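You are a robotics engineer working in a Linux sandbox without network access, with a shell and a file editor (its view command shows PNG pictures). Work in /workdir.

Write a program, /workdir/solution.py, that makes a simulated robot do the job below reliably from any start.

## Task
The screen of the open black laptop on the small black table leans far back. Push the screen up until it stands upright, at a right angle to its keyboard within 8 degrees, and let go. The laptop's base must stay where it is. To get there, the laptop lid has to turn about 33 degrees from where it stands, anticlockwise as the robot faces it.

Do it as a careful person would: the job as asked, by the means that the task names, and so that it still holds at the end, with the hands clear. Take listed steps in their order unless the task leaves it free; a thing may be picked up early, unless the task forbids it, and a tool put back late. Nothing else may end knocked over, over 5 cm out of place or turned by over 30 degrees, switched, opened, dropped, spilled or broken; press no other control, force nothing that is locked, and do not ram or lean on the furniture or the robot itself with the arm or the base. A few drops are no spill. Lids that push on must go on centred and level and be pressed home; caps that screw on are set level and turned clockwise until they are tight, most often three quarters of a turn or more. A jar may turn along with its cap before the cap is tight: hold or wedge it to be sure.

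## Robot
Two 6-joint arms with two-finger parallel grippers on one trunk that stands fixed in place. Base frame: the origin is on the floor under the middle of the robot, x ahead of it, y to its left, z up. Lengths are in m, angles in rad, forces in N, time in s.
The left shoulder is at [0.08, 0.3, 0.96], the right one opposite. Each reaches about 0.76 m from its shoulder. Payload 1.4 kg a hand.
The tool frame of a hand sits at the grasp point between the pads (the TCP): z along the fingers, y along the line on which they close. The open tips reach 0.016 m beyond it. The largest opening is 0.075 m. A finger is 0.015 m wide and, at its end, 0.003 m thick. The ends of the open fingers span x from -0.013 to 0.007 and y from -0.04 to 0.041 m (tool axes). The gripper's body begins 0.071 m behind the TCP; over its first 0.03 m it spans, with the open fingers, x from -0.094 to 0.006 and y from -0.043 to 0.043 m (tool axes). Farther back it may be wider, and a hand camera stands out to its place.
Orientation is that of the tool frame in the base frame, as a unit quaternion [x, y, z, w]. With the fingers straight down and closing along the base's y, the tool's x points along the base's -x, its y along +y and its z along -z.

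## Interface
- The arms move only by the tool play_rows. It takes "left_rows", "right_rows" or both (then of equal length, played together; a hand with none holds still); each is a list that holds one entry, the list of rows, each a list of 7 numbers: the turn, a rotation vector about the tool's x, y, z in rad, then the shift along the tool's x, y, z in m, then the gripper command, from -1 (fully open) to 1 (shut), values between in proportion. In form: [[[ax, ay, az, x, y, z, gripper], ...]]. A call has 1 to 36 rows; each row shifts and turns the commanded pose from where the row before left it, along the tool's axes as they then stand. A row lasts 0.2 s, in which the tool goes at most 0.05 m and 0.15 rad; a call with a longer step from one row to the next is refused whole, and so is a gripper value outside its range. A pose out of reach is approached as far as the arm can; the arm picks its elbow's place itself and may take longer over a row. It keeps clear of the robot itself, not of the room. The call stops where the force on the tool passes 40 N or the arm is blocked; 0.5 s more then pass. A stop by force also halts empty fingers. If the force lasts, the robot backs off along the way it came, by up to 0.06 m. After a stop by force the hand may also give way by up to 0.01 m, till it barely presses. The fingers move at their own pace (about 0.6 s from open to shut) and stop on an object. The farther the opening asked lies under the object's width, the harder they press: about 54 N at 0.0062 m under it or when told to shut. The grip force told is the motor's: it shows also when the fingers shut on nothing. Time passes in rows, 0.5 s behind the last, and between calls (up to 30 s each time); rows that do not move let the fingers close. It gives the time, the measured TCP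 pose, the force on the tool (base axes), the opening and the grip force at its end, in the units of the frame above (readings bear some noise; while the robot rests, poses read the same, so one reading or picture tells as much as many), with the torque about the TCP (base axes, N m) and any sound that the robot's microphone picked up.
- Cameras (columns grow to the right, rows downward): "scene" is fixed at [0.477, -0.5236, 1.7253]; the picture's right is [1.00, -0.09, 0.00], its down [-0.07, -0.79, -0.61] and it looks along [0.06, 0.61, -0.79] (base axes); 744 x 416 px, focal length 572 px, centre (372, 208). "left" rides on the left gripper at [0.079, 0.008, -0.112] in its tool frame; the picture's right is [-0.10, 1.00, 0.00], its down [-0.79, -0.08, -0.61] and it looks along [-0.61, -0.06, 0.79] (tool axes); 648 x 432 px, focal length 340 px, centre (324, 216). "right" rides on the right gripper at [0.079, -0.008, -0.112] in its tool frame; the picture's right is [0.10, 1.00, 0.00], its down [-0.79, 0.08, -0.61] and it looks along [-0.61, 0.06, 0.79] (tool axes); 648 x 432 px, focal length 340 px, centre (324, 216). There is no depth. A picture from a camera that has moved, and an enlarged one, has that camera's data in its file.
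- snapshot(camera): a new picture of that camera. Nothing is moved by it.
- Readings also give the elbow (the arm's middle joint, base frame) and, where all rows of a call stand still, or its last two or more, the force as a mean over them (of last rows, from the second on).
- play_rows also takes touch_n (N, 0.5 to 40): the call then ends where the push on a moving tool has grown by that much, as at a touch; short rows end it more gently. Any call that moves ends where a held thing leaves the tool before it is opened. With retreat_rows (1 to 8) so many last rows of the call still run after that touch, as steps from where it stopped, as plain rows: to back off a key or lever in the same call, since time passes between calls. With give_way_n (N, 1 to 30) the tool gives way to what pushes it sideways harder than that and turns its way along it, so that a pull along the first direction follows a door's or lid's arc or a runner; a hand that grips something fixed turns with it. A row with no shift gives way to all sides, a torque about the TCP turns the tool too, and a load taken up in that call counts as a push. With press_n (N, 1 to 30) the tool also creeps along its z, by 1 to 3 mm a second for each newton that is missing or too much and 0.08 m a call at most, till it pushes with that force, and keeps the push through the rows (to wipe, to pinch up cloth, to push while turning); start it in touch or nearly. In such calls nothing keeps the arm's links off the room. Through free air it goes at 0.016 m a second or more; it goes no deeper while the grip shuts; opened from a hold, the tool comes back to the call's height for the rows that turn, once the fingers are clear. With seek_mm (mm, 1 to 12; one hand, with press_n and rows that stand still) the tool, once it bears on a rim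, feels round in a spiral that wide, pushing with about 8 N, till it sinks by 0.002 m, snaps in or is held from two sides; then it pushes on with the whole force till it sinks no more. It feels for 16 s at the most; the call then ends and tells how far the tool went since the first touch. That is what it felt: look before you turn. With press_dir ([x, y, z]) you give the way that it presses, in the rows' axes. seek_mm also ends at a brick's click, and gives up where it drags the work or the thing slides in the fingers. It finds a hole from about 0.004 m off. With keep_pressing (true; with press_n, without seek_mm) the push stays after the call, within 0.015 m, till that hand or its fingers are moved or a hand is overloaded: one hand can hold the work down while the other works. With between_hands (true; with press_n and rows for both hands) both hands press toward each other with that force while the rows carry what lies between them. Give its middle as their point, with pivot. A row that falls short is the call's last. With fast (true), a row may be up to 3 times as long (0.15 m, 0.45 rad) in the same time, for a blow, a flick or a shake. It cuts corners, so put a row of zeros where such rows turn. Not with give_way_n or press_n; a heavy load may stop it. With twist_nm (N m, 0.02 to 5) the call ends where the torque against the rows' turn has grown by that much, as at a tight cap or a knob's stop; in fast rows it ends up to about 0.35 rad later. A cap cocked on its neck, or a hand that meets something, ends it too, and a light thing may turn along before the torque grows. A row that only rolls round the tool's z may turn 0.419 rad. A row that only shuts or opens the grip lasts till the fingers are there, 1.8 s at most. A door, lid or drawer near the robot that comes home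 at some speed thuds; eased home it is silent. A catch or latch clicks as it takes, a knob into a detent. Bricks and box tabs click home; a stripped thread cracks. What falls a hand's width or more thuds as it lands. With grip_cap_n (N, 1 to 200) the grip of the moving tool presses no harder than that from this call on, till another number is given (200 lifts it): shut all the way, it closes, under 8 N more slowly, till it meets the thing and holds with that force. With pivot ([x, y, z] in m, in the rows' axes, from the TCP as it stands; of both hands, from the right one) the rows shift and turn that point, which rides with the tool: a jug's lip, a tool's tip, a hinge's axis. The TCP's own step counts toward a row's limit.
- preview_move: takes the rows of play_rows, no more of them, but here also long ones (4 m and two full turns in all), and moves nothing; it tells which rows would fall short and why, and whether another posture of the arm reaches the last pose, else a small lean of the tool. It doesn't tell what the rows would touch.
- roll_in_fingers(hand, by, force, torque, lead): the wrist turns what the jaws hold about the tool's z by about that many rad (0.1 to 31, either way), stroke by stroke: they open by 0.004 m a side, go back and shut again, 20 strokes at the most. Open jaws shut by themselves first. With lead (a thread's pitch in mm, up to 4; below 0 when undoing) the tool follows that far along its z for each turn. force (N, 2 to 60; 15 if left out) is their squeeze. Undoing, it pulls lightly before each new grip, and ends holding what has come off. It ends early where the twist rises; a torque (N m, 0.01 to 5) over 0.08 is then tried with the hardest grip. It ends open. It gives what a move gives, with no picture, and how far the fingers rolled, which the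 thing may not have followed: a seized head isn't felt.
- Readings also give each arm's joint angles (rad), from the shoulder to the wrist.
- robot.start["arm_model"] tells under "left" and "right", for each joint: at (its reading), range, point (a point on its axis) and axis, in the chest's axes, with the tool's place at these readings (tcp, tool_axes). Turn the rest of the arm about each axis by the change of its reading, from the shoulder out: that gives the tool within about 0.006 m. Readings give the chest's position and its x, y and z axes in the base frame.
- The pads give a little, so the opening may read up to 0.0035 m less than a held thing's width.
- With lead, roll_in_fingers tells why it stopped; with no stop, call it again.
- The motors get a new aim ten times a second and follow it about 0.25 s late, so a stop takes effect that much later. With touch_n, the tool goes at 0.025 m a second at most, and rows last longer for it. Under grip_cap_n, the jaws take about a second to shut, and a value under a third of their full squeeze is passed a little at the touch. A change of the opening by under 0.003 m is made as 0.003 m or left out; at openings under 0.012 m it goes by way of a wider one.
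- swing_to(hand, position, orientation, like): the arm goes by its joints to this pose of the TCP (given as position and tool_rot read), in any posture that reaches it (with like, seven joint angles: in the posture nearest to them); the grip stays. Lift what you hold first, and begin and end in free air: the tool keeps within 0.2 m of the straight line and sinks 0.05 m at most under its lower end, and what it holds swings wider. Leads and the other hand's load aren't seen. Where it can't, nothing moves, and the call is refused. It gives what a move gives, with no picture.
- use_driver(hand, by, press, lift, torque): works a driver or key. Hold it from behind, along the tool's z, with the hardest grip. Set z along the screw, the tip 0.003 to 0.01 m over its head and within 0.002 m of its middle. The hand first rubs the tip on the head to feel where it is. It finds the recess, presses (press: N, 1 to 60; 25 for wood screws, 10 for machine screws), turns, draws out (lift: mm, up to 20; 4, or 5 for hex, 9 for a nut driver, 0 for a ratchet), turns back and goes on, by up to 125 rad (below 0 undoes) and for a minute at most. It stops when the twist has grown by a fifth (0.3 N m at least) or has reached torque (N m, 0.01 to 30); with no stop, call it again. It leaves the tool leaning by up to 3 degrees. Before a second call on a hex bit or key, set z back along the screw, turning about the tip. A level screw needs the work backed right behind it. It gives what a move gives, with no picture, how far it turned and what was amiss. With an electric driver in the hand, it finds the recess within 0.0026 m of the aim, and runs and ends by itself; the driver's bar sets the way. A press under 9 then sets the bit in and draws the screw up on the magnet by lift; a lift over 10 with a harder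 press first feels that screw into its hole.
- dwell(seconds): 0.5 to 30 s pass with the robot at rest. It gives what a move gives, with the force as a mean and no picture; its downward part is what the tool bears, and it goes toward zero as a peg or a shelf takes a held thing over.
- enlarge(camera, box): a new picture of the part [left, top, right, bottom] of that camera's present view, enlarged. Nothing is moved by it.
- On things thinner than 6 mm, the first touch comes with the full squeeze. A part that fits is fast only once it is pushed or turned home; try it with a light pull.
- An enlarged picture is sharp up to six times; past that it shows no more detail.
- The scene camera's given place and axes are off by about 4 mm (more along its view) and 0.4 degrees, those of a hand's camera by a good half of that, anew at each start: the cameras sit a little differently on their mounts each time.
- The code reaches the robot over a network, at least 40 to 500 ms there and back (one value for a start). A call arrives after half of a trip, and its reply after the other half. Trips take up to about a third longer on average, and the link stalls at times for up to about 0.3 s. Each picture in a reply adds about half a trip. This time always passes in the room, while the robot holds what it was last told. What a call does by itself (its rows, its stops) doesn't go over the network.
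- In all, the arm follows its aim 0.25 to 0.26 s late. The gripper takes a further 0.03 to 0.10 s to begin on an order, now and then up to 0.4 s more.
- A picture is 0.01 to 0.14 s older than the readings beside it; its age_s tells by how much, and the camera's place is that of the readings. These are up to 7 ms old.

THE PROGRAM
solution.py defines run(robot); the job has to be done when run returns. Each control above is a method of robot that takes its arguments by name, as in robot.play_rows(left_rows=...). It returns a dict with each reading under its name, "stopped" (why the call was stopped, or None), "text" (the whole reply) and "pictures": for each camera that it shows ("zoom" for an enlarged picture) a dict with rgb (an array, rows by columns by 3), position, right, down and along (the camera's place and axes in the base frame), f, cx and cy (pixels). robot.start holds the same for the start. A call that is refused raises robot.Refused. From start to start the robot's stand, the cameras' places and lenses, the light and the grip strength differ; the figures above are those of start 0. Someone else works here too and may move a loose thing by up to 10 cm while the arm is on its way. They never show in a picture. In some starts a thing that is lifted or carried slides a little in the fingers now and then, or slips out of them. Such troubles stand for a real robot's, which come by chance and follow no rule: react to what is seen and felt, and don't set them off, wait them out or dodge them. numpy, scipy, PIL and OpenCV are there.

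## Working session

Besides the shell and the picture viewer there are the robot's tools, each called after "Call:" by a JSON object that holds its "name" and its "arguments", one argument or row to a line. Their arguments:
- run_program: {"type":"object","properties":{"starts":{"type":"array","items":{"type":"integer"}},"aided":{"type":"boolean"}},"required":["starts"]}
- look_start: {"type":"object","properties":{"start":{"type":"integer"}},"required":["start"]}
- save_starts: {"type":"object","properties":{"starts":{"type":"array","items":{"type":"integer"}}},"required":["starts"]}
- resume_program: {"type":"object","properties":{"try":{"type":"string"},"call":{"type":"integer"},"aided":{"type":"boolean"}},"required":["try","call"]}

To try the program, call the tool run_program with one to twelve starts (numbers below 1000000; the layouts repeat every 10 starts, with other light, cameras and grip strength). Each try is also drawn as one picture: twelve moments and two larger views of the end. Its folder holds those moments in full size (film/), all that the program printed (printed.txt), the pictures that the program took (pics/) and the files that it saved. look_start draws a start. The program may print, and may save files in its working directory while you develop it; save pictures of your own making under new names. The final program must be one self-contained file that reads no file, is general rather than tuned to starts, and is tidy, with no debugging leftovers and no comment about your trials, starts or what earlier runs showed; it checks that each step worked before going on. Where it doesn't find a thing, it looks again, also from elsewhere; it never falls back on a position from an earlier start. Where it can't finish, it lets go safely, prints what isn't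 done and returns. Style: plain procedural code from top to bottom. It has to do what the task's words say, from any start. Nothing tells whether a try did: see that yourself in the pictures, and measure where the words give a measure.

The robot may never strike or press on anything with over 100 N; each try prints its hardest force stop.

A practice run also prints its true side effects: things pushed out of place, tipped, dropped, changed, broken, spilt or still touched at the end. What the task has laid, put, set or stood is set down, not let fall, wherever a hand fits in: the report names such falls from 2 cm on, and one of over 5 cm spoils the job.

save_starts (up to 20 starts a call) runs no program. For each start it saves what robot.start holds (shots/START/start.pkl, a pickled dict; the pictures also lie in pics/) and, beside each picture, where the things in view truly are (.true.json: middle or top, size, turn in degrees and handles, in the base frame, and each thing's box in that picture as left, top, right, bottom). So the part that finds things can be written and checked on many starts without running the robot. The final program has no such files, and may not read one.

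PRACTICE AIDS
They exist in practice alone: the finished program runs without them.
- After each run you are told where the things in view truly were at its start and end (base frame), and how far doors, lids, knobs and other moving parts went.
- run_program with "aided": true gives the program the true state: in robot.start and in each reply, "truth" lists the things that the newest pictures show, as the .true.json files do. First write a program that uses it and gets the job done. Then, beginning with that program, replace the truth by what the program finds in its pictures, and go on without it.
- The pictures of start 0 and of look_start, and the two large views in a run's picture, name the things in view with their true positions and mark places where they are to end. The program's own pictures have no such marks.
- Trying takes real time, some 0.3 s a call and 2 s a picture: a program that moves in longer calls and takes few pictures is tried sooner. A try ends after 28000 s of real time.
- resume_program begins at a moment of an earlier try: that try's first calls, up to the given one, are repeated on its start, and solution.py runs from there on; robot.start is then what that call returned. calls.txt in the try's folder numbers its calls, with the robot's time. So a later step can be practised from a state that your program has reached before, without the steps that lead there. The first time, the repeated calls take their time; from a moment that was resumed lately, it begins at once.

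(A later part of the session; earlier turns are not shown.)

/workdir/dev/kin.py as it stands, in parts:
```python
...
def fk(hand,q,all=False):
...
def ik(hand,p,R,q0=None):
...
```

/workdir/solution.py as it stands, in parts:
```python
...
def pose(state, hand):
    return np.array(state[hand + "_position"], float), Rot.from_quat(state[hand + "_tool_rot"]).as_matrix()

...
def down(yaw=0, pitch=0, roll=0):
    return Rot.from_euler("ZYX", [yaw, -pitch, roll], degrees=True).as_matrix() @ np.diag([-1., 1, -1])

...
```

View /workdir/dev/a.png

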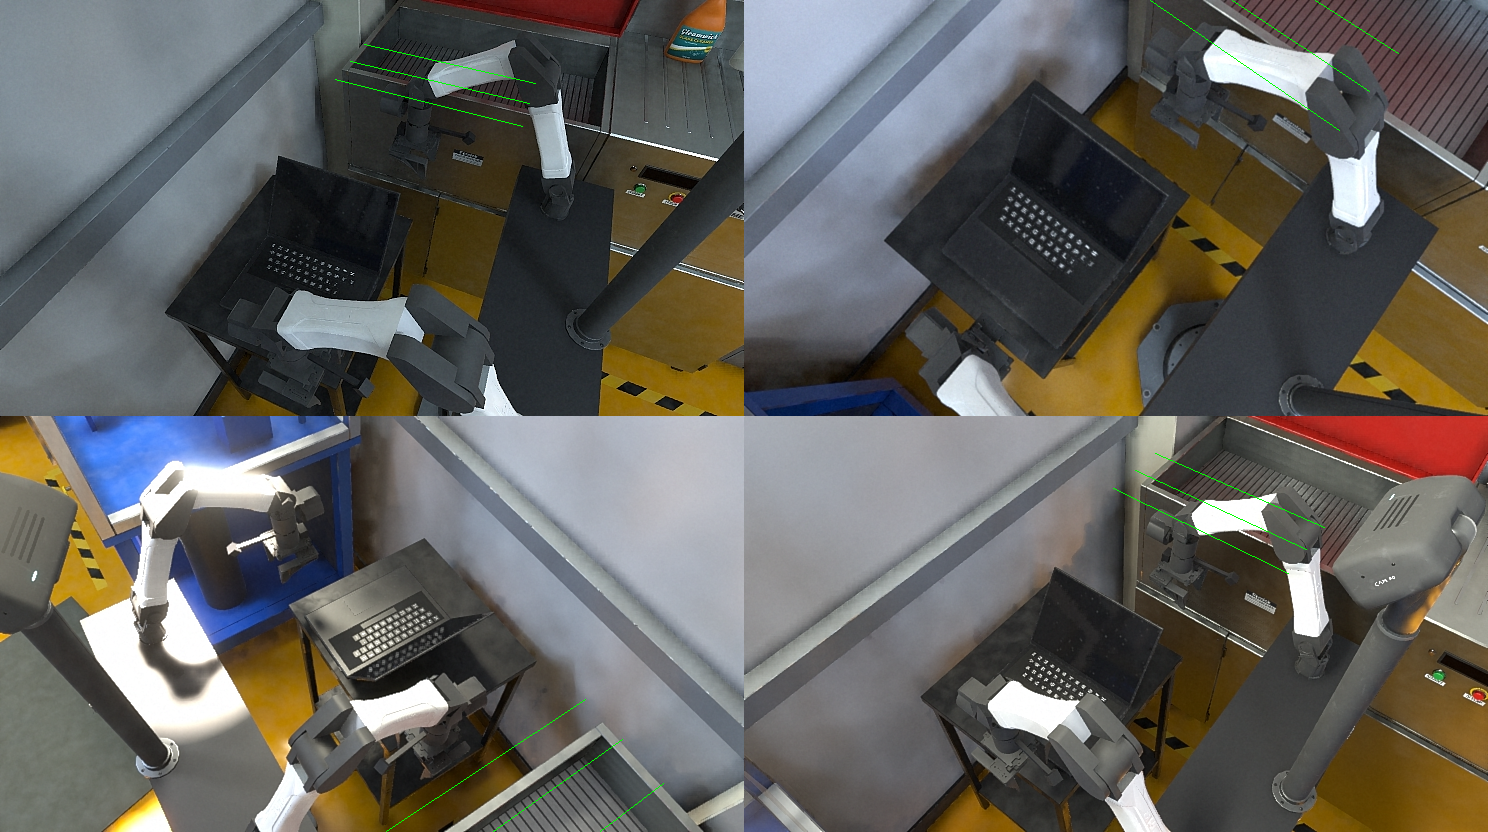

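```bash
cd /workdir; cat > dev/main.py <<'EOF'
"""Push the laptop's screen upright with the right hand while the left hand holds the base down.

The laptop's frame has its origin in the middle of the hinge, x along the hinge away from the robot,
y toward the palm rest and z up. It is found from the key legends in the left hand's camera.
"""
import cv2
import numpy as np
from scipy.spatial import cKDTree
from scipy.spatial.transform import Rotation

# The laptop's shape, in its own frame (m).
KEY_PITCH = 0.021
KEYS = np.array([[0.1306 - KEY_PITCH * (k + 0.4 * row), 0.024 + KEY_PITCH * row, 0.0]
                 for row, count in enumerate((12, 12, 10, 10)) for k in range(count)])
HALF_WIDTH = 0.165
LID_LENGTH = 0.222
LID_HALF_THICKNESS = 0.003
HOLD_SPOT = np.array([-0.11, 0.128, 0.0])    # bare deck, clear of keys, touchpad and power button
PUSH_X = -0.05                               # where along the hinge the lid is pushed
PUSH_RADIUS = 0.19                           # and how far from the hinge
DESK_HEIGHT = 0.76                           # only seeds the search for the keys

FINGERTIP = np.array([0.0, 0.0, 0.015])      # tool frame
FINGER_ROW = 160                             # the fingers never reach above this row of a hand's picture
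OPEN, SHUT = -1.0, 1.0
UP = np.array([0.0, 0.0, 1.0])
HOLD_FORCE = 28.0
UPRIGHT = 90.0
GOOD_ENOUGH, TOLERANCE = 3.0, 8.0            # degrees


def turn(axes, degrees):
    return Rotation.from_euler(axes, degrees, degrees=True).as_matrix()


def hand_axes(yaw, pitch):
    """Tool axes with the fingers raised by pitch from straight down, toward the bearing yaw."""
    return turn("ZY", [yaw, -pitch]) @ np.diag([-1.0, 1.0, -1.0])


# ---------------------------------------------------------------- seeing

def camera_axes(picture):
    return Rotation.from_matrix(np.array([picture["right"], picture["down"], picture["along"]]).T).as_matrix()


def project(picture, points):
    """Pixels of points that are given in the camera's frame."""
    return points[..., :2] / np.maximum(points[..., 2:], 1e-3) * picture["f"] + [picture["cx"], picture["cy"]]


def brightness_at(picture, points):
    """Grey values at a grid of points in the camera's frame; NaN outside the picture."""
    grey = np.asarray(picture["rgb"], np.float32).mean(axis=2)
    pixels = (project(picture, points) - 0.5).astype(np.float32)
    return cv2.remap(grey, pixels[..., 0], pixels[..., 1], cv2.INTER_LINEAR, borderValue=np.nan)


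def bright_spots(picture, axes, origin, x_range, y_range, step):
    """Key-sized bright spots on a plane whose pose is given in the camera's frame, and their strengths."""
    x, y = np.meshgrid(np.arange(*x_range, step), np.arange(*y_range, step))
    points = np.dstack([x, y, 0 * x]) @ axes.T + origin
    flat = brightness_at(picture, points)
    key = np.ones((int(0.017 / step) | 1,) * 2, np.uint8)
    inside = cv2.erode(np.isfinite(flat).astype(np.uint8), key) > 0
    marks = cv2.morphologyEx(np.nan_to_num(flat), cv2.MORPH_TOPHAT, key)
    response = cv2.GaussianBlur(marks, (0, 0), 0.0042 / step) - cv2.GaussianBlur(marks, (0, 0), 0.009 / step)
    peaks = (response == cv2.dilate(response, key)) & (response > 0.7) & inside
    strongest = np.argsort(-response[peaks])[:200]
    return points[peaks][strongest], response[peaks][strongest]


def fit_keys(picture, axes, origin, spots, weights, gates):
    """Refine the laptop's pose in the camera's frame by pairing keys with spots. None if too few pair up."""
    if len(spots) < 12:
        return None
    lens = np.array([[picture["f"], 0, picture["cx"]], [0, picture["f"], picture["cy"]], [0, 0, 1.0]])
    for gate in gates:
        on_plane = spots * ((origin @ axes[:, 2]) / (spots @ axes[:, 2]))[:, None]
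        gap, nearest = cKDTree(on_plane).query(KEYS @ axes.T + origin)
        paired = gap < gate
        if paired.sum() < 12:
            return None
        rotvec, origin = cv2.solvePnPRefineLM(KEYS[paired], project(picture, spots[nearest[paired]]), lens, None,
                                              cv2.Rodrigues(axes)[0], origin.reshape(3, 1).copy())
        axes, origin = cv2.Rodrigues(rotvec)[0], origin.ravel()
    u, v = project(picture, KEYS @ axes.T + origin).T
    missing = ~paired & (v > 15) & (v < FINGER_ROW) & (np.abs(u - picture["cx"]) < picture["cx"] - 15)
    score = np.sum((weights[nearest] * (1 - (gap / 0.008) ** 2))[paired]) - missing.sum()
    return {"axes": axes, "origin": origin, "score": score, "keys": paired.sum(), "missing": missing.sum()}


def spot_weights(strengths):
    return np.minimum(2 * strengths / np.median(strengths[:20]), 1.0) if len(strengths) else strengths


def refine_keys(picture, fit):
    """Fit the keys again in a fine top view that is made with the given pose."""
    spots, strengths = bright_spots(picture, fit["axes"], fit["origin"], (-0.18, 0.18), (0.0, 0.12), 0.0005)
    return fit_keys(picture, fit["axes"], fit["origin"], spots, spot_weights(strengths), (0.008, 0.006, 0.005, 0.004))


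def find_keys(picture):
    """The laptop's pose in the camera's frame, or None. Spots vote for it over camera tilts and laptop yaws."""
    camera, eye = camera_axes(picture), np.asarray(picture["position"])
    height = eye[2] - DESK_HEIGHT
    corner, cell, cells = np.array([0.25, -0.4]), 0.004, 200
    spots, strengths = bright_spots(picture, camera.T, camera.T @ [-eye[0], -eye[1], -height],
                                    (0.25, 1.0), (-0.35, 0.4), 0.0015)
    if len(spots) < 12:
        return None
    weights = spot_weights(strengths)
    guesses = []
    for pitch in range(-8, 9, 2):
        for roll in range(-6, 7, 3):
            tilted = turn("yx", [pitch, roll]) @ camera
            rays = spots @ tilted.T
            places = eye[:2] + rays[:, :2] * (height / np.maximum(-rays[:, 2:], 0.01))
            for yaw in range(-36, 37, 3):
                spin = turn("z", yaw)
                votes = np.round((places[:, None] - (KEYS @ spin.T)[:, :2] - corner) / cell).astype(int)
                valid = ((votes >= 0) & (votes < cells)).all(axis=2)
                tally = np.bincount((votes @ [cells, 1])[valid], (weights[:, None] * valid)[valid], cells ** 2)
                _, most, _, (j, i) = cv2.minMaxLoc(cv2.GaussianBlur(tally.reshape(cells, cells).astype(float), (5, 5), 1.0))
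                origin = np.append(corner + cell * np.array([i, j]) - eye[:2], -height)
                guesses.append((most, tilted.T @ spin, tilted.T @ origin))
    guesses.sort(key=lambda guess: -guess[0])
    fits = [fit_keys(picture, axes, origin, spots, weights, (0.009, 0.008, 0.006, 0.005)) for _, axes, origin in guesses[:30]]
    fit = max(filter(None, fits), key=lambda fit: fit["score"], default=None)
    if fit is None:
        return None
    # The keys form a lattice, so the same pose shifted by whole keys has to be ruled out.
    fits = [fit_keys(picture, fit["axes"], fit["origin"] + fit["axes"] @ [KEY_PITCH * (k - 0.4 * row), KEY_PITCH * row, 0],
                     spots, weights, (0.008, 0.006, 0.005)) for k in range(-7, 8) for row in (-1, 0, 1)]
    fit = max(filter(None, fits), key=lambda fit: fit["score"], default=fit)
    for _ in range(2):
        fit = refine_keys(picture, fit) or fit
    return fit if fit["keys"] >= 18 and fit["missing"] <= 5 else None


def lid_angle(picture, fit):
    """Degrees between lid and keyboard, from the lid's dark far edge against the lighter room; None if unclear."""
    angles = np.radians(np.arange(50, 140, 0.25))[:, None]
    radii = np.linspace(0.07, LID_LENGTH - 0.01, 30)
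    sides = []
    for offset in (LID_HALF_THICKNESS - 0.003, LID_HALF_THICKNESS + 0.003):
        y = radii * np.cos(angles) + offset * np.sin(angles)
        z = radii * np.sin(angles) - offset * np.cos(angles)
        sides.append(brightness_at(picture, np.dstack([0 * y + HALF_WIDTH, y, z]) @ fit["axes"].T + fit["origin"]))
    contrast = np.nan_to_num((sides[1] - sides[0]) / (sides[1] + sides[0] + 10))
    score = np.sort(contrast, axis=1)[:, :24].mean(axis=1)
    if score.max() < 0.1:
        return None
    weight = np.maximum(score - 0.7 * score.max(), 0) * (np.abs(angles[:, 0] - angles[np.argmax(score), 0]) < 0.05)
    return float(np.degrees(np.average(angles[:, 0], weights=weight)))


def place_laptop(picture, fit, anchor):
    """The laptop's frame in the base frame. The level keyboard corrects the camera's tilt about the anchor."""
    camera = camera_axes(picture)
    level = Rotation.align_vectors([UP], [camera @ fit["axes"][:, 2]])[0].as_matrix()
    axes = level @ camera @ fit["axes"]
    origin = anchor + level @ (np.asarray(picture["position"]) - anchor + camera @ fit["origin"])
    return {"origin": origin, "axes": axes, "yaw": np.degrees(np.arctan2(axes[1, 0], axes[0, 0])), "keys": fit["keys"]}


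def on_laptop(laptop, point):
    return laptop["origin"] + laptop["axes"] @ point


def look(robot, readings):
    """The laptop as the left hand's camera sees it now, or None."""
    picture = robot.snapshot(camera="left")["pictures"]["left"]
    fit = find_keys(picture)
    if fit is None:
        return None
    laptop = place_laptop(picture, fit, hand_pose(readings, "left")[0])
    laptop["lid"] = lid_angle(picture, fit)
    return laptop


# ---------------------------------------------------------------- moving

def hand_pose(readings, hand):
    return np.array(readings[hand + "_position"]), Rotation.from_quat(readings[hand + "_tool_rot"]).as_matrix()


def fingertip(readings, hand):
    position, axes = hand_pose(readings, hand)
    return position + axes @ FINGERTIP


def play(robot, readings, hand, start, goal, grip, step):
    """Move the hand's command in a straight line from one pose to another. False if the move was stopped."""
    shift = goal[0] - start[0]
    rotvec = Rotation.from_matrix(start[1].T @ goal[1]).as_rotvec()
    count = int(np.ceil(max(np.linalg.norm(shift) / step, np.linalg.norm(rotvec) / 0.12, 1)))
    rows = [[*(rotvec / count).tolist(), *(Rotation.from_rotvec(-rotvec * k / count).apply(start[1].T @ shift) / count).tolist(), grip]
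            for k in range(count)]
    for first in range(0, count, 36):
        readings.update(robot.play_rows(**{hand + "_rows": [rows[first:first + 36]]}))
        if readings["stopped"]:
            return False
    return True


def move(robot, readings, hand, position, axes, grip, step=0.03, within=0.015):
    """Move through free air to a pose. False if the hand does not get there."""
    for _ in range(2):
        if not play(robot, readings, hand, hand_pose(readings, hand), (position, axes), grip, step):
            return False
        if np.linalg.norm(hand_pose(readings, hand)[0] - position) < within:
            return True
    return False


# ---------------------------------------------------------------- the job's steps

def view_pose(laptop, side):
    """A pose of the left hand from which its camera sees all keys and the lid's far edge."""
    return on_laptop(laptop, [-0.25, 0.22 + side, 0.31]), hand_axes(laptop["yaw"] - 22 - 120 * side, 30)


def survey(robot, readings, laptop):
    """Find the laptop and measure its lid, from several places if need be. None if that fails."""
    searches = [([0.33, 0.22, 1.06], -22, 28), ([0.30, 0.12, 1.04], -20, 20), ([0.42, 0.25, 1.08], -35, 32),
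                ([0.32, 0.28, 1.04], -5, 22), ([0.38, 0.08, 1.05], -20, 32)]
    sides = [0.0, -0.04, 0.04, -0.08]
    while searches and sides:
        if laptop is None:
            position, yaw, pitch = searches.pop(0)
            move(robot, readings, "left", np.array(position), hand_axes(yaw, pitch), OPEN)
        else:
            move(robot, readings, "left", *view_pose(laptop, sides.pop(0)), OPEN)
        laptop = look(robot, readings)
        if laptop and laptop["keys"] >= 38 and laptop["lid"] is not None:
            return laptop
    return None


def hold_pose(laptop, height):
    spot = on_laptop(laptop, HOLD_SPOT)
    reach = np.hypot(spot[0] - 0.06, spot[1] - 0.3)
    axes = hand_axes(laptop["yaw"] - 25, np.clip(18 + 180 * (reach - 0.5), 18, 45))
    return spot + height * UP - axes @ FINGERTIP, axes


def hold_base(robot, readings, laptop):
    """Guide the left fingertips onto the deck by sight and press. The laptop's pose, or None if it is not held."""
    for height, grip in ((0.11, OPEN), (0.04, OPEN)):
        for _ in range(3):
            if not move(robot, readings, "left", *hold_pose(laptop, height), grip):
                return None
            seen = look(robot, readings)
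            if seen is None:
                return None
            drift = np.linalg.norm(on_laptop(seen, HOLD_SPOT) - on_laptop(laptop, HOLD_SPOT))
            laptop = seen
            if drift < 0.02:
                break
        else:
            return None
    if not move(robot, readings, "left", *hold_pose(laptop, 0.012), SHUT, step=0.006, within=0.006):
        return None
    downward = hand_pose(readings, "left")[1].T @ -UP
    readings.update(robot.play_rows(left_rows=[[[0, 0, 0, 0, 0, 0, SHUT]] * 18], press_n=HOLD_FORCE,
                                    press_dir=downward.tolist(), keep_pressing=True))
    off_spot = np.linalg.norm(fingertip(readings, "left") - on_laptop(laptop, HOLD_SPOT))
    if readings["stopped"] or readings["left_wrist_force"][2] < 0.6 * HOLD_FORCE or off_spot > 0.02:
        return None
    return laptop


def release_base(robot, readings):
    """Take the push off the deck and lift the left hand straight up."""
    position, axes = hand_pose(readings, "left")
    for _ in range(3):
        now = hand_pose(readings, "left")[0]
        rise = position[2] + 0.06 - now[2]
        if rise < 0.02:
            break
        play(robot, readings, "left", (now, axes), (now + (rise + 0.02) * UP, axes), SHUT, 0.015)


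def push_point(laptop, angle):
    """Where the fingertips touch the lid's back when it stands at that angle."""
    back = LID_HALF_THICKNESS + 0.003
    return on_laptop(laptop, turn("x", angle) @ [PUSH_X, PUSH_RADIUS, back])


def pushed_to(laptop, readings):
    """The lid angle that goes with the right fingertips' present place."""
    _, y, z = laptop["axes"].T @ (fingertip(readings, "right") - laptop["origin"])
    return np.degrees(np.arctan2(z, y) - (LID_HALF_THICKNESS + 0.003) / np.hypot(y, z))


def behind_lid(laptop, angle, gap, yaw):
    axes = hand_axes(laptop["yaw"] + yaw, 85)
    return push_point(laptop, angle) - gap * laptop["axes"][:, 1] - axes @ FINGERTIP, axes


def push_lid(robot, readings, laptop, start, goal):
    """Push the lid from behind until the fingertips read the goal angle, and draw back. The angle they reached."""
    position, axes = behind_lid(laptop, start, 0.09, 30)
    if not (move(robot, readings, "right", position - 0.04 * laptop["axes"][:, 0], axes, SHUT)
            and move(robot, readings, "right", *behind_lid(laptop, start, 0.035, 55), SHUT)):
        return None
    command, axes = hand_pose(readings, "right")
    held_at = fingertip(readings, "left")
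    # The soft arm pushes by a command that leads the fingertips. A lead that dips keeps the base from tipping.
    way = laptop["axes"] @ [-0.15, 1.0, -0.15]
    for _ in range(30):
        angle = pushed_to(laptop, readings)
        if angle < goal + 0.7:
            break
        normal = laptop["axes"] @ turn("x", angle) @ -UP
        lead = (command + axes @ FINGERTIP - fingertip(readings, "right")) @ normal / (way @ normal)
        if lead > 0.16 or np.linalg.norm(fingertip(readings, "left") - held_at) > 0.008:
            break
        stride = np.clip(0.7 * (angle - goal), 1.0, 6.0)
        target = push_point(laptop, angle - stride) + lead * way - axes @ FINGERTIP
        moved = play(robot, readings, "right", (command, axes), (target, axes), SHUT, 0.006)
        command = target
        if not moved:
            command, axes = hand_pose(readings, "right")
            break
    angle = pushed_to(laptop, readings)
    play(robot, readings, "right", (command, axes), behind_lid(laptop, angle, 0.04, 55), SHUT, 0.015)
    position, axes = behind_lid(laptop, angle, 0.13, 40)
    move(robot, readings, "right", position - 0.04 * laptop["axes"][:, 0], axes, SHUT)
    return angle


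def run(robot):
    readings = dict(robot.start)
    laptop = survey(robot, readings, None)
    bias = 0.0    # how far the lid stays behind the angle that the fingertips read
    for _ in range(4):
        if laptop is None or laptop["lid"] < UPRIGHT + GOOD_ENOUGH:
            break
        held = hold_base(robot, readings, laptop)
        reached = push_lid(robot, readings, held, laptop["lid"] - bias, UPRIGHT - bias) if held else None
        release_base(robot, readings)
        laptop = survey(robot, readings, held or laptop)
        if laptop and reached is not None:
            bias = np.clip(laptop["lid"] - reached, -10, 10)
    if laptop is None:
        print("Not done: the laptop and its lid could not be made out.")
    elif abs(laptop["lid"] - UPRIGHT) > TOLERANCE:
        print(f"Not done: the screen stands at {laptop['lid']:.0f} degrees to the keyboard.")
    else:
        print(f"Done: the screen stands at {laptop['lid']:.0f} degrees to the keyboard.")
EOF
cat > dev/tail.py <<'EOF'


_run, _look, _pushed = run, look, pushed_to
_LOG = open("log.txt", "w")
def _p(*a): print(*a, file=_LOG, flush=True)
def _tr(r):
    tr = {t["name"]: t for t in r.get("truth", []) or []}
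    s = ""
    if "laptop lid" in tr: s += f" TRUE lid {tr['laptop lid']['now']} piv {tr['laptop lid']['pivot']}"
    if "laptop" in tr: s += f" yaw {tr['laptop']['yaw']} tilt {tr['laptop']['tilt']}"
    return s
class _Proxy:
    def __init__(s, r): s.r = r; s.start = r.start; s.Refused = r.Refused; s.last = {}
    def __getattr__(s, n):
        def f(**k):
            out = getattr(s.r, n)(**k); s.last = out
            if n == "play_rows":
                h = "left" if "left_rows" in k else "right"
                extra = [l for l in out["text"].split("\n") if "reach" in l or "short" in l or "stop" in l or "no longer" in l]
                _p(f"{out['clock']:.1f} {h[0]} n={len(k[h + '_rows'][0])}", out[h + "_position"], "F", out[h + "_wrist_force"], "LF", out["left_wrist_force"][2], out.get("left_still pressing with"), out["stopped"] or "", extra or "", _tr(out))
            return out
        return f
def look(robot, readings):
    l = _look(robot, readings)
    _p("LOOK", l and (np.round(l["origin"], 4).tolist(), round(float(l["yaw"]), 1), int(l["keys"]), l["lid"] and round(l["lid"], 1)), _tr(robot.last))
    return l
def pushed_to(laptop, readings):
    a = _pushed(laptop, readings)
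    q = laptop["axes"].T @ (fingertip(readings, "right") - laptop["origin"])
    _p("     angle", round(float(a), 1), "r", round(float(np.hypot(q[1], q[2])), 3), "x", round(float(q[0]), 3), "Ltip", np.round(laptop["axes"].T @ (fingertip(readings, "left") - laptop["origin"]), 3).tolist())
    return a
def run(robot):
    _run(_Proxy(robot))
EOF
cat dev/main.py dev/tail.py > solution.py; python3 -m py_compile solution.py
```

```text
(no output)
```

Call:
{"name": "run_program", "arguments": {
  "starts": [0,14],
  "aided": true
}}

```text
start 0: the program ran to its end; ended at 74 s after 45 calls; force stops 0; side effects: none; picture: runs/005_start0/film.png
truly, at the start (base frame, m): laptop lid middle [0.63, -0.116, 0.853], turned to 123.5 degrees (shut 0.0, open 125.0); laptop power button middle [0.464, -0.022, 0.754], slid to -0.0 (shut 0.0, open 0.002); laptop middle [0.63, 0.056, 0.753], turned -180.0 degrees
truly, at the end (base frame, m): laptop lid middle [0.63, -0.054, 0.873], turned to 89.3 degrees (shut 0.0, open 125.0); laptop power button middle [0.464, -0.022, 0.754], slid to -0.0 (shut 0.0, open 0.002); laptop middle [0.63, 0.056, 0.753], turned -180.0 degrees
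truly, parts that move: laptop lid turns from 0 (shut) to 125 (open) degrees: 123.5 at the start, 89.3 to 123.6 on the way, 89.3 at the end; laptop power button slides from 0 (shut) to 2 (open) mm: -0 at the start, -0 to -0 on the way, -0 at the end
Done: the screen stands at 91 degrees to the keyboard.

start 14: the program ran to its end; ended at 166 s after 114 calls; force stops 0; side effects: none; picture: runs/005_start14/film.png
truly, at the start (base frame, m): laptop lid middle [0.53, -0.067, 0.853], turned to 123.9 degrees (shut 0.0, open 125.0); laptop middle [0.53, 0.105, 0.753], turned 180.0 degrees
truly, at the end (base frame, m): laptop lid middle [0.547, 0.003, 0.872], turned to 91.4 degrees (shut 0.0, open 125.0); laptop power button middle [0.379, 0.026, 0.754], slid to -0.0 (shut 0.0, open 0.002); laptop middle [0.538, 0.117, 0.753], turned -175.0 degrees
truly, parts that move: laptop lid turns from 0 (shut) to 125 (open) degrees: 123.9 at the start, 91.4 to 123.9 on the way, 91.4 at the end; laptop power button slides from 0 (shut) to 2 (open) mm: -0 at the start, -0 to -0 on the way, -0 at the end
Done: the screen stands at 93 degrees to the keyboard.
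```

```bash
cd /workdir; sed 's/TRUE lid/T/; s/piv \[[^]]*\]/&/' runs/005_start0/log.txt | cut -c1-230; echo; head -75 runs/005_start14/log.txt | cut -c1-230
```

```text
2.0 l n=7 [0.3321, 0.2202, 1.055] F [-0.4, 0.6, -4.6] LF -4.6 None    T 123.5 piv [0.63, -0.054, 0.763] yaw -180.0 tilt 0
LOOK ([0.625, -0.0661, 0.7644], -2.6, 44, 124.8)  T 123.5 piv [0.63, -0.054, 0.763] yaw -180.0 tilt 0
5.6 l n=10 [0.5155, 0.0697, 0.8998] F [-9.5, 5.2, -2.1] LF -2.1 None    T 123.5 piv [0.63, -0.054, 0.763] yaw -180.0 tilt 0
LOOK ([0.6281, -0.061, 0.7639], -2.5, 44, 124.9)  T 123.5 piv [0.63, -0.054, 0.763] yaw -180.0 tilt 0
7.7 l n=3 [0.5199, 0.0691, 0.8213] F [-4.8, 1.7, 1.4] LF 1.4 None    T 123.5 piv [0.63, -0.054, 0.763] yaw -180.0 tilt 0
LOOK ([0.6284, -0.0598, 0.7638], -2.3, 44, None)  T 123.5 piv [0.63, -0.054, 0.763] yaw -180.0 tilt 0
10.4 l n=6 [0.5187, 0.0753, 0.7906] F [-1.3, 0.4, 1.9] LF 1.9 None    T 123.5 piv [0.63, -0.054, 0.763] yaw -180.0 tilt 0
14.7 l n=18 [0.5182, 0.0747, 0.7749] F [-14.3, 4.7, 27.2] LF 27.2 28    T 123.5 piv [0.63, -0.054, 0.763] yaw -180.0 tilt 0
17.9 r n=13 [0.5183, -0.2658, 0.9205] F [0.7, 0.7, 0.6] LF 26.3 28    T 123.5 piv [0.63, -0.054, 0.763] yaw -180.0 tilt 0
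19.3 r n=4 [0.5624, -0.2205, 0.9195] F [-4.5, 1.6, 1.5] LF 27.1 28    T 123.5 piv [0.63, -0.054, 0.763] yaw -180.0 tilt 0
     angle 132.8 r 0.216 x -0.051 Ltip [-0.111, 0.128, -0.003]
21.1 r n=6 [0.5647, -0.1874, 0.9134] F [-0.8, -0.9, 1.2] LF 27.9 28    T 123.6 piv [0.63, -0.054, 0.763] yaw -180.0 tilt 0
     angle 126.6 r 0.189 x -0.05 Ltip [-0.111, 0.128, -0.003]
22.5 r n=4 [0.5658, -0.1786, 0.9077] F [1.8, -1.7, -3.9] LF 27.8 28    T 123.6 piv [0.63, -0.054, 0.763] yaw -180.0 tilt 0
     angle 125.6 r 0.179 x -0.049 Ltip [-0.111, 0.128, -0.003]
24.2 r n=5 [0.5706, -0.1722, 0.9012] F [0.0, -6.7, -1.9] LF 29.1 28    T 123.5 piv [0.63, -0.054, 0.763] yaw -180.0 tilt 0
     angle 125.3 r 0.17 x -0.044 Ltip [-0.111, 0.128, -0.003]
25.8 r n=5 [0.5744, -0.1593, 0.9024] F [-4.4, -11.5, 1.6] LF 27.9 28    T 120.3 piv [0.63, -0.054, 0.763] yaw -180.0 tilt 0
     angle 121.4 r 0.164 x -0.04 Ltip [-0.111, 0.128, -0.003]
27.2 r n=4 [0.5761, -0.1445, 0.9017] F [-0.8, -9.2, -2.0] LF 28.6 28    T 116.5 piv [0.63, -0.054, 0.763] yaw -180.0 tilt 0
     angle 117.1 r 0.156 x -0.038 Ltip [-0.111, 0.128, -0.003]
28.7 r n=4 [0.576, -0.1297, 0.898] F [-0.4, -11.3, -4.0] LF 27.4 28    T 112.9 piv [0.63, -0.054, 0.763] yaw -180.0 tilt 0
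     angle 112.7 r 0.146 x -0.039 Ltip [-0.111, 0.128, -0.003]
30.1 r n=4 [0.5771, -0.1088, 0.9033] F [-1.6, -10.7, -2.7] LF 29.4 28    T 105.5 piv [0.63, -0.054, 0.763] yaw -180.0 tilt 0
     angle 104.1 r 0.143 x -0.039 Ltip [-0.111, 0.128, -0.003]
31.5 r n=4 [0.5775, -0.0866, 0.9086] F [-7.0, -10.9, -2.4] LF 27.7 28    T 97.6 piv [0.63, -0.054, 0.763] yaw -180.0 tilt 0
     angle 94.9 r 0.144 x -0.039 Ltip [-0.111, 0.128, -0.003]
32.6 r n=2 [0.5775, -0.0752, 0.9107] F [-2.8, -10.7, -3.3] LF 27.8 28    T 93.5 piv [0.63, -0.054, 0.763] yaw -180.0 tilt 0
     angle 90.3 r 0.145 x -0.04 Ltip [-0.111, 0.128, -0.003]
     angle 90.3 r 0.145 x -0.04 Ltip [-0.111, 0.128, -0.003]
34.4 r n=6 [0.567, -0.113, 0.9412] F [1.8, 0.9, -1.4] LF 28.3 28    T 93.4 piv [0.63, -0.054, 0.763] yaw -180.0 tilt 0
35.8 r n=4 [0.5207, -0.2003, 0.96] F [5.4, 0.4, -2.7] LF 28.9 28    T 93.4 piv [0.63, -0.054, 0.763] yaw -180.0 tilt 0
37.8 l n=6 [0.5189, 0.0754, 0.7795] F [3.5, -2.6, -1.5] LF -1.5 None    T 93.4 piv [0.63, -0.054, 0.763] yaw -180.0 tilt 0
39.7 l n=6 [0.513, 0.0787, 0.8435] F [0.7, -0.4, -2.7] LF -2.7 None    T 93.4 piv [0.63, -0.054, 0.763] yaw -180.0 tilt 0
42.3 l n=10 [0.3869, 0.1695, 1.0761] F [-3.5, -0.6, -4.5] LF -4.5 None    T 93.4 piv [0.63, -0.054, 0.763] yaw -180.0 tilt 0
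LOOK ([0.6297, -0.0602, 0.7641], -2.2, 44, 94.7)  T 93.4 piv [0.63, -0.054, 0.763] yaw -180.0 tilt 0
45.6 l n=9 [0.5213, 0.0752, 0.9003] F [-12.3, 6.9, -2.4] LF -2.4 None    T 93.4 piv [0.63, -0.054, 0.763] yaw -180.0 tilt 0
LOOK ([0.6289, -0.0612, 0.765], -2.5, 44, 94.8)  T 93.4 piv [0.63, -0.054, 0.763] yaw -180.0 tilt 0
47.7 l n=3 [0.521, 0.0715, 0.8224] F [-4.5, 1.5, 1.3] LF 1.3 None    T 93.4 piv [0.63, -0.054, 0.763] yaw -180.0 tilt 0
LOOK ([0.6266, -0.062, 0.7643], -2.5, 43, None)  T 93.4 piv [0.63, -0.054, 0.763] yaw -180.0 tilt 0
50.4 l n=6 [0.5172, 0.0731, 0.7903] F [4.1, -1.4, 0.8] LF 0.8 None    T 93.4 piv [0.63, -0.054, 0.763] yaw -180.0 tilt 0
54.7 l n=18 [0.5185, 0.073, 0.7751] F [-13.4, 6.2, 27.3] LF 27.3 28    T 93.4 piv [0.63, -0.054, 0.763] yaw -180.0 tilt 0
55.7 r n=2 [0.5208, -0.165, 0.9563] F [2.8, -0.5, -1.1] LF 27.6 28    T 93.4 piv [0.63, -0.054, 0.763] yaw -180.0 tilt 0
57.1 r n=4 [0.5627, -0.1122, 0.9626] F [-5.1, 0.0, 1.3] LF 27.9 28    T 93.4 piv [0.63, -0.054, 0.763] yaw -180.0 tilt 0
     angle 100.0 r 0.201 x -0.053 Ltip [-0.109, 0.128, -0.003]
58.5 r n=4 [0.5662, -0.093, 0.9498] F [-2.9, -1.1, 0.8] LF 28.2 28    T 93.4 piv [0.63, -0.054, 0.763] yaw -180.0 tilt 0
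     angle 94.8 r 0.185 x -0.05 Ltip [-0.109, 0.128, -0.003]
59.9 r n=4 [0.569, -0.0809, 0.9517] F [-5.8, -4.0, 0.7] LF 28.1 28    T 93.4 piv [0.63, -0.054, 0.763] yaw -180.0 tilt 0
     angle 91.0 r 0.186 x -0.048 Ltip [-0.109, 0.128, -0.003]
61.1 r n=3 [0.5731, -0.0783, 0.9504] F [-7.6, -7.4, 2.0] LF 28.6 28    T 93.0 piv [0.63, -0.054, 0.763] yaw -180.0 tilt 0
     angle 90.3 r 0.185 x -0.044 Ltip [-0.109, 0.128, -0.003]
62.2 r n=2 [0.576, -0.0724, 0.9497] F [-10.0, -10.4, 1.8] LF 28.5 28    T 91.7 piv [0.63, -0.054, 0.763] yaw -180.0 tilt 0
     angle 88.5 r 0.184 x -0.041 Ltip [-0.109, 0.128, -0.003]
63.2 r n=2 [0.5763, -0.0659, 0.9495] F [-6.8, -8.5, 2.6] LF 28.2 28    T 89.8 piv [0.63, -0.054, 0.763] yaw -180.0 tilt 0
     angle 86.4 r 0.184 x -0.041 Ltip [-0.109, 0.128, -0.003]
64.0 r n=1 [0.5763, -0.0639, 0.9496] F [-7.3, -8.2, 2.6] LF 27.4 28    T 89.3 piv [0.63, -0.054, 0.763] yaw -180.0 tilt 0
     angle 85.8 r 0.184 x -0.041 Ltip [-0.109, 0.128, -0.003]
     angle 85.8 r 0.184 x -0.041 Ltip [-0.109, 0.128, -0.003]
65.8 r n=5 [0.5678, -0.1026, 0.9472] F [-1.4, 0.1, -0.9] LF 27.8 28    T 89.3 piv [0.63, -0.054, 0.763] yaw -180.0 tilt 0
67.3 r n=4 [0.5207, -0.1886, 0.957] F [3.5, 1.1, 0.6] LF 29.1 28    T 89.3 piv [0.63, -0.054, 0.763] yaw -180.0 tilt 0
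69.1 l n=6 [0.5183, 0.073, 0.7793] F [3.4, -2.1, -0.8] LF -0.8 None    T 89.3 piv [0.63, -0.054, 0.763] yaw -180.0 tilt 0
70.9 l n=6 [0.5126, 0.0768, 0.8445] F [-0.6, 1.0, -2.2] LF -2.2 None    T 89.3 piv [0.63, -0.054, 0.763] yaw -180.0 tilt 0
73.5 l n=10 [0.3852, 0.1676, 1.0761] F [3.9, -2.3, 3.7] LF 3.7 None    T 89.3 piv [0.63, -0.054, 0.763] yaw -180.0 tilt 0
LOOK ([0.6302, -0.06, 0.7646], -2.1, 44, 90.6)  T 89.3 piv [0.63, -0.054, 0.763] yaw -180.0 tilt 0

2.0 l n=7 [0.3338, 0.2203, 1.0573] F [-0.7, 1.4, -3.8] LF -3.8 None    TRUE lid 123.9 piv [0.53, -0.004, 0.763] yaw 180.0 tilt 0
LOOK ([0.53, -0.0066, 0.7599], -1.0, 44, 125.0)  TRUE lid 123.9 piv [0.53, -0.004, 0.763] yaw 180.0 tilt 0
5.2 l n=8 [0.4129, 0.1267, 0.8901] F [-3.3, 0.5, 1.7] LF 1.7 None    TRUE lid 123.9 piv [0.53, -0.004, 0.763] yaw 180.0 tilt 0
LOOK ([0.5293, -0.0028, 0.7605], -0.7, 44, 125.1)  TRUE lid 123.9 piv [0.53, -0.004, 0.763] yaw 180.0 tilt 0
7.3 l n=3 [0.421, 0.1242, 0.8174] F [0.3, -0.4, 2.2] LF 2.2 None    TRUE lid 123.9 piv [0.53, -0.004, 0.763] yaw 180.0 tilt 0
LOOK ([0.5295, -0.0014, 0.7603], -0.5, 44, None)  TRUE lid 123.9 piv [0.53, -0.004, 0.763] yaw 180.0 tilt 0
10.1 l n=6 [0.4143, 0.1292, 0.7855] F [-1.3, -0.4, 2.8] LF 2.8 None    TRUE lid 123.9 piv [0.53, -0.004, 0.763] yaw 180.0 tilt 0
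14.3 l n=18 [0.4162, 0.1285, 0.7724] F [-11.3, 4.9, 28.3] LF 28.3 28    TRUE lid 123.9 piv [0.53, -0.004, 0.763] yaw 180.0 tilt 0
17.5 r n=13 [0.4274, -0.2145, 0.9156] F [1.2, -0.6, 3.5] LF 29.1 28    TRUE lid 123.9 piv [0.53, -0.004, 0.763] yaw -180.0 tilt 0
18.9 r n=4 [0.465, -0.159, 0.9153] F [-4.3, -0.3, 2.0] LF 28.6 28    TRUE lid 123.9 piv [0.53, -0.004, 0.763] yaw -180.0 tilt 0
     angle 131.9 r 0.212 x -0.055 Ltip [-0.11, 0.127, -0.002]
20.8 r n=6 [0.4684, -0.131, 0.9082] F [-2.9, -2.2, 3.2] LF 27.7 28    TRUE lid 123.9 piv [0.53, -0.004, 0.763] yaw -180.0 tilt 0
     angle 127.0 r 0.188 x -0.052 Ltip [-0.11, 0.127, -0.002]
22.2 r n=4 [0.4693, -0.1185, 0.908] F [-0.5, -3.1, -3.4] LF 28.4 28    TRUE lid 123.9 piv [0.53, -0.004, 0.763] yaw -180.0 tilt 0
     angle 123.9 r 0.18 x -0.051 Ltip [-0.11, 0.127, -0.002]
23.6 r n=4 [0.4755, -0.1166, 0.9049] F [-4.4, -14.4, -1.5] LF 28.5 28    TRUE lid 123.9 piv [0.53, -0.004, 0.763] yaw -180.0 tilt 0
     angle 124.1 r 0.177 x -0.044 Ltip [-0.11, 0.127, -0.002]
25.2 r n=5 [0.4867, -0.1078, 0.9091] F [-6.1, -18.3, 3.0] LF 27.9 28    TRUE lid 121.6 piv [0.536, -0.001, 0.763] yaw -178.0 tilt 0
     angle 121.2 r 0.176 x -0.032 Ltip [-0.108, 0.128, -0.002]
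26.6 r n=4 [0.4883, -0.0818, 0.9245] F [-3.3, -17.7, 3.6] LF 28.3 28    TRUE lid 114.2 piv [0.536, -0.001, 0.763] yaw -178.0 tilt 0
     angle 111.2 r 0.178 x -0.03 Ltip [-0.108, 0.128, -0.002]
28.1 r n=4 [0.49, -0.0683, 0.9277] F [-4.3, -16.9, -1.6] LF 29.6 28    TRUE lid 110.4 piv [0.536, 0.0, 0.763] yaw -178.0 tilt 0
     angle 106.8 r 0.175 x -0.029 Ltip [-0.108, 0.128, -0.002]
29.5 r n=4 [0.4928, -0.0558, 0.9274] F [-1.5, -17.3, -1.6] LF 28.5 28    TRUE lid 106.8 piv [0.536, 0.0, 0.763] yaw -178.0 tilt 0
     angle 103.0 r 0.171 x -0.026 Ltip [-0.107, 0.128, -0.002]
30.9 r n=4 [0.497, -0.0431, 0.9271] F [-3.9, -18.6, 2.6] LF 28.3 28    TRUE lid 103.2 piv [0.538, 0.001, 0.763] yaw -178.0 tilt 0
     angle 98.9 r 0.168 x -0.021 Ltip [-0.107, 0.128, -0.002]
32.3 r n=4 [0.5027, -0.0301, 0.9267] F [-5.7, -19.4, 3.0] LF 27.5 28    TRUE lid 99.7 piv [0.541, 0.003, 0.763] yaw -177.0 tilt 0
     angle 94.6 r 0.166 x -0.015 Ltip [-0.106, 0.128, -0.002]
33.3 r n=2 [0.507, -0.0218, 0.9261] F [-2.5, -19.4, 2.6] LF 27.1 28    TRUE lid 97.8 piv [0.544, 0.005, 0.763] yaw -176.0 tilt 0
     angle 91.8 r 0.164 x -0.011 Ltip [-0.104, 0.128, -0.002]
34.1 r n=1 [0.5079, -0.0189, 0.9261] F [-2.0, -19.2, 2.9] LF 29.3 28    TRUE lid 96.9 piv [0.544, 0.006, 0.763] yaw -176.0 tilt 0
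     angle 90.8 r 0.164 x -0.01 Ltip [-0.104, 0.128, -0.002]
35.0 r n=1 [0.5078, -0.0176, 0.9262] F [-5.1, -20.9, 2.9] LF 29.1 28    TRUE lid 96.5 piv [0.544, 0.006, 0.763] yaw -176.0 tilt 0
     angle 90.4 r 0.164 x -0.01 Ltip [-0.104, 0.128, -0.002]
     angle 90.4 r 0.164 x -0.01 Ltip [-0.104, 0.128, -0.002]
37.2 r n=8 [0.4719, -0.0581, 0.9427] F [3.9, 2.6, -1.8] LF 29.1 28    TRUE lid 96.5 piv [0.544, 0.006, 0.763] yaw -176.0 tilt 0
38.6 r n=4 [0.4272, -0.1481, 0.9523] F [3.5, 0.6, -1.1] LF 28.0 28    TRUE lid 96.5 piv [0.544, 0.006, 0.763] yaw -176.0 tilt 0
40.4 l n=6 [0.4133, 0.1334, 0.7988] F [2.1, -2.2, -2.9] LF -2.9 None    TRUE lid 96.5 piv [0.544, 0.006, 0.763] yaw -176.0 tilt 0
41.8 l n=4 [0.4159, 0.1325, 0.8523] F [-1.3, -0.8, -2.9] LF -2.9 None    TRUE lid 96.5 piv [0.544, 0.006, 0.763] yaw -176.0 tilt 0
44.4 l n=10 [0.282, 0.2219, 1.0728] F [1.7, -1.7, 0.4] LF 0.4 None    TRUE lid 96.5 piv [0.544, 0.006, 0.763] yaw -176.0 tilt 0
LOOK ([0.5464, 0.0068, 0.7591], 3.2, 44, 97.7)  TRUE lid 96.5 piv [0.544, 0.006, 0.763] yaw -176.0 tilt 0
47.8 l n=9 [0.4221, 0.1311, 0.888] F [-6.7, 4.6, -1.6] LF -1.6 None    TRUE lid 96.5 piv [0.544, 0.006, 0.763] yaw -176.0 tilt 0
LOOK ([0.5437, 0.007, 0.7602], 3.4, 44, 99.1)  TRUE lid 96.5 piv [0.544, 0.006, 0.763] yaw -176.0 tilt 0
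50.0 l n=3 [0.427, 0.1277, 0.8185] F [-2.8, 1.6, 2.3] LF 2.3 None    TRUE lid 96.5 piv [0.544, 0.006, 0.763] yaw -176.0 tilt 0
LOOK ([0.5426, 0.0073, 0.7608], 3.4, 43, None)  TRUE lid 96.5 piv [0.544, 0.006, 0.763] yaw -176.0 tilt 0
52.7 l n=6 [0.4206, 0.1307, 0.7868] F [0.3, 0.8, 2.2] LF 2.2 None    TRUE lid 96.5 piv [0.544, 0.006, 0.763] yaw -176.0 tilt 0
56.9 l n=18 [0.422, 0.1304, 0.7726] F [-9.8, 5.9, 28.4] LF 28.4 28    TRUE lid 96.5 piv [0.544, 0.006, 0.763] yaw -176.0 tilt 0
58.0 r n=2 [0.4423, -0.1058, 0.9572] F [-3.3, -2.6, -0.6] LF 28.2 28    TRUE lid 96.5 piv [0.544, 0.006, 0.763] yaw -176.0 tilt 0
59.4 r n=4 [0.4872, -0.0487, 0.9543] F [-4.4, -0.1, 1.4] LF 28.6 28    TRUE lid 96.5 piv [0.544, 0.006, 0.763] yaw -176.0 tilt 0
     angle 100.1 r 0.197 x -0.05 Ltip [-0.109, 0.128, -0.002]
60.8 r n=4 [0.4881, -0.0336, 0.9483] F [-3.4, -4.7, 3.3] LF 29.2 28    TRUE lid 96.5 piv [0.544, 0.006, 0.763] yaw -176.0 tilt 0
     angle 95.9 r 0.188 x -0.048 Ltip [-0.109, 0.128, -0.002]
62.2 r n=4 [0.4936, -0.0298, 0.9461] F [-11.8, -13.7, 3.8] LF 27.1 28    TRUE lid 96.4 piv [0.544, 0.006, 0.763] yaw -176.0 tilt 0
     angle 95.1 r 0.185 x -0.042 Ltip [-0.109, 0.129, -0.003]
63.6 r n=4 [0.5011, -0.0245, 0.9407] F [-9.5, -14.9, 4.0] LF 29.6 28    TRUE lid 95.8 piv [0.544, 0.006, 0.763] yaw -176.0 tilt 0
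     angle 93.9 r 0.179 x -0.033 Ltip [-0.108, 0.129, -0.003]
65.0 r n=4 [0.5117, -0.0192, 0.9311] F [-5.0, -14.9, 1.4] LF 29.5 28    TRUE lid 95.6 piv [0.545, 0.006, 0.763] yaw -176.0 tilt 0
     angle 92.9 r 0.169 x -0.021 Ltip [-0.108, 0.129, -0.003]
66.5 r n=4 [0.5184, -0.0147, 0.9238] F [-5.5, -18.2, 2.0] LF 28.6 28    TRUE lid 95.4 piv [0.545, 0.006, 0.763] yaw -176.0 tilt 0
     angle 91.8 r 0.161 x -0.014 Ltip [-0.108, 0.129, -0.003]
67.5 r n=4 [0.521, -0.0127, 0.9225] F [-2.6, -16.6, 1.5] LF 28.0 28  ['right hand out of reach, approached as far as the arm can: row 2 (row 2: the arm would meet the other arm; short by 0.005 m and 0.0 rad)']  TRUE lid 95.3 piv [
     angle 91.2 r 0.16 x -0.011 Ltip [-0.108, 0.129, -0.002]
68.3 r n=4 [0.5211, -0.0126, 0.9225] F [-2.1, -17.6, 2.0] LF 29.0 28  ['right hand out of reach, approached as far as the arm can: row 1 (row 1: the arm would meet the other arm; short by 0.005 m and 0.0 rad)']  TRUE lid 95.3 piv 
     angle 91.2 r 0.16 x -0.011 Ltip [-0.108, 0.129, -0.002]
69.1 r n=4 [0.5211, -0.0126, 0.9225] F [-2.5, -17.8, 2.2] LF 28.9 28  ['right hand out of reach, approached as far as the arm can: row 1 (row 1: the arm would meet the other arm; short by 0.005 m and 0.0 rad)']  TRUE lid 95.2 piv 
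     angle 91.2 r 0.16 x -0.011 Ltip [-0.107, 0.129, -0.002]
69.9 r n=4 [0.5211, -0.0125, 0.9226] F [-1.6, -17.4, 1.3] LF 28.3 28  ['right hand out of reach, approached as far as the arm can: row 1 (row 1: the arm would meet the other arm; short by 0.005 m and 0.0 rad)']  TRUE lid 95.2 piv 
     angle 91.2 r 0.16 x -0.011 Ltip [-0.107, 0.129, -0.002]
70.7 r n=4 [0.5211, -0.0124, 0.9226] F [-2.5, -17.5, 2.3] LF 28.3 28  ['right hand out of reach, approached as far as the arm can: row 1 (row 1: the arm would meet the other arm; short by 0.006 m and 0.0 rad)']  TRUE lid 95.2 piv 
     angle 91.1 r 0.16 x -0.011 Ltip [-0.107, 0.129, -0.002]
     angle 91.1 r 0.16 x -0.011 Ltip [-0.107, 0.129, -0.002]
74.3 r n=15 [0.509, -0.1493, 0.9535] F [0.2, 1.4, -2.3] LF 28.8 28    TRUE lid 95.1 piv [0.546, 0.008, 0.763] yaw -175.0 tilt 0
75.6 r n=3 [0.4525, -0.1511, 0.9571] F [5.2, 0.6, -2.9] LF 28.4 28    TRUE lid 95.1 piv [0.546, 0.008, 0.763] yaw -175.0 tilt 0
77.4 l n=6 [0.4179, 0.1331, 0.7995] F [-0.2, 0.5, -2.8] LF -2.8 None    TRUE lid 95.1 piv [0.546, 0.008, 0.763] yaw -175.0 tilt 0
```

```bash
cd /workdir; cat > dev/comp.py <<'EOF'
import sys; sys.path.insert(0,'/workdir/dev')
from kin import *
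def jac(hand,q):
    p,R=fk(hand,q); J=[]
    for i in (0,1,3,4,5,6):
        d=np.array(q,float); d[i]+=1e-5; a,B=fk(hand,d)
        J.append(np.r_[(a-p),Rot.from_matrix(B@R.T).as_rotvec()]/1e-5)
    return np.array(J).T
if __name__=='__main__':
  np.set_printoptions(precision=3,suppress=True)
  for hand,p,R,F,dp,dr in [('left',[0.4162,0.1285,0.7724],down(-25,18),[11.3,-4.9,-28.3],[0,0,-.054],[0,0,0]),('left',[0.5182,0.0747,0.7749],down(-27,19),[14.3,-4.7,-27.2],[0,0,-.075],[0,0,0]),
     ('right',[.494,-.018,.949],down(50,60),[8,19.3,-2],[-.007,.077,-.001],[9,1,12.8]),('right',[.6,-.06,.959],down(50,60),[5.9,9.2,-.5],[-.001,.04,-.015],[2.6,1,5.4])]:
    q,_,_=ik(hand,np.array(p),R); q2,e,_=ik(hand,np.array(p)+dp,Rot.from_rotvec(np.radians(dr)).as_matrix()@R,q)
    tau=jac(hand,q).T@np.r_[F,0,0,0]; dq=(q2-q)[[0,1,3,4,5,6]]
    print(hand,'tau',tau,'dq',dq,'K',tau/dq)
EOF
python3 dev/comp.py
```

```text
left tau [-0.193  8.313  1.395 -2.064  0.079 -0.015] dq [-0.     0.145  0.022 -0.168 -0.    -0.   ] K [ 2.675e+11  5.715e+01  6.202e+01  1.229e+01 -9.973e+10  2.343e+10]
left tau [-1.068 10.585  2.433 -2.605  0.354 -0.101] dq [ 0.     0.152  0.026 -0.178  0.     0.   ] K [-2.298e+10  6.963e+01  9.435e+01  1.465e+01  2.764e+09 -2.539e+08]
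right tau [ 6.12   0.814 -3.372 -2.231 -1.455  0.276] dq [ 0.068  0.16  -0.136 -0.111 -0.206  0.055] K [89.801  5.083 24.797 20.177  7.047  5.051]
right tau [ 3.552  0.275 -1.592 -1.288 -0.6    0.061] dq [ 0.046  0.094 -0.082 -0.018 -0.067  0.015] K [76.9    2.924 19.409 72.439  8.95   4.035]
```

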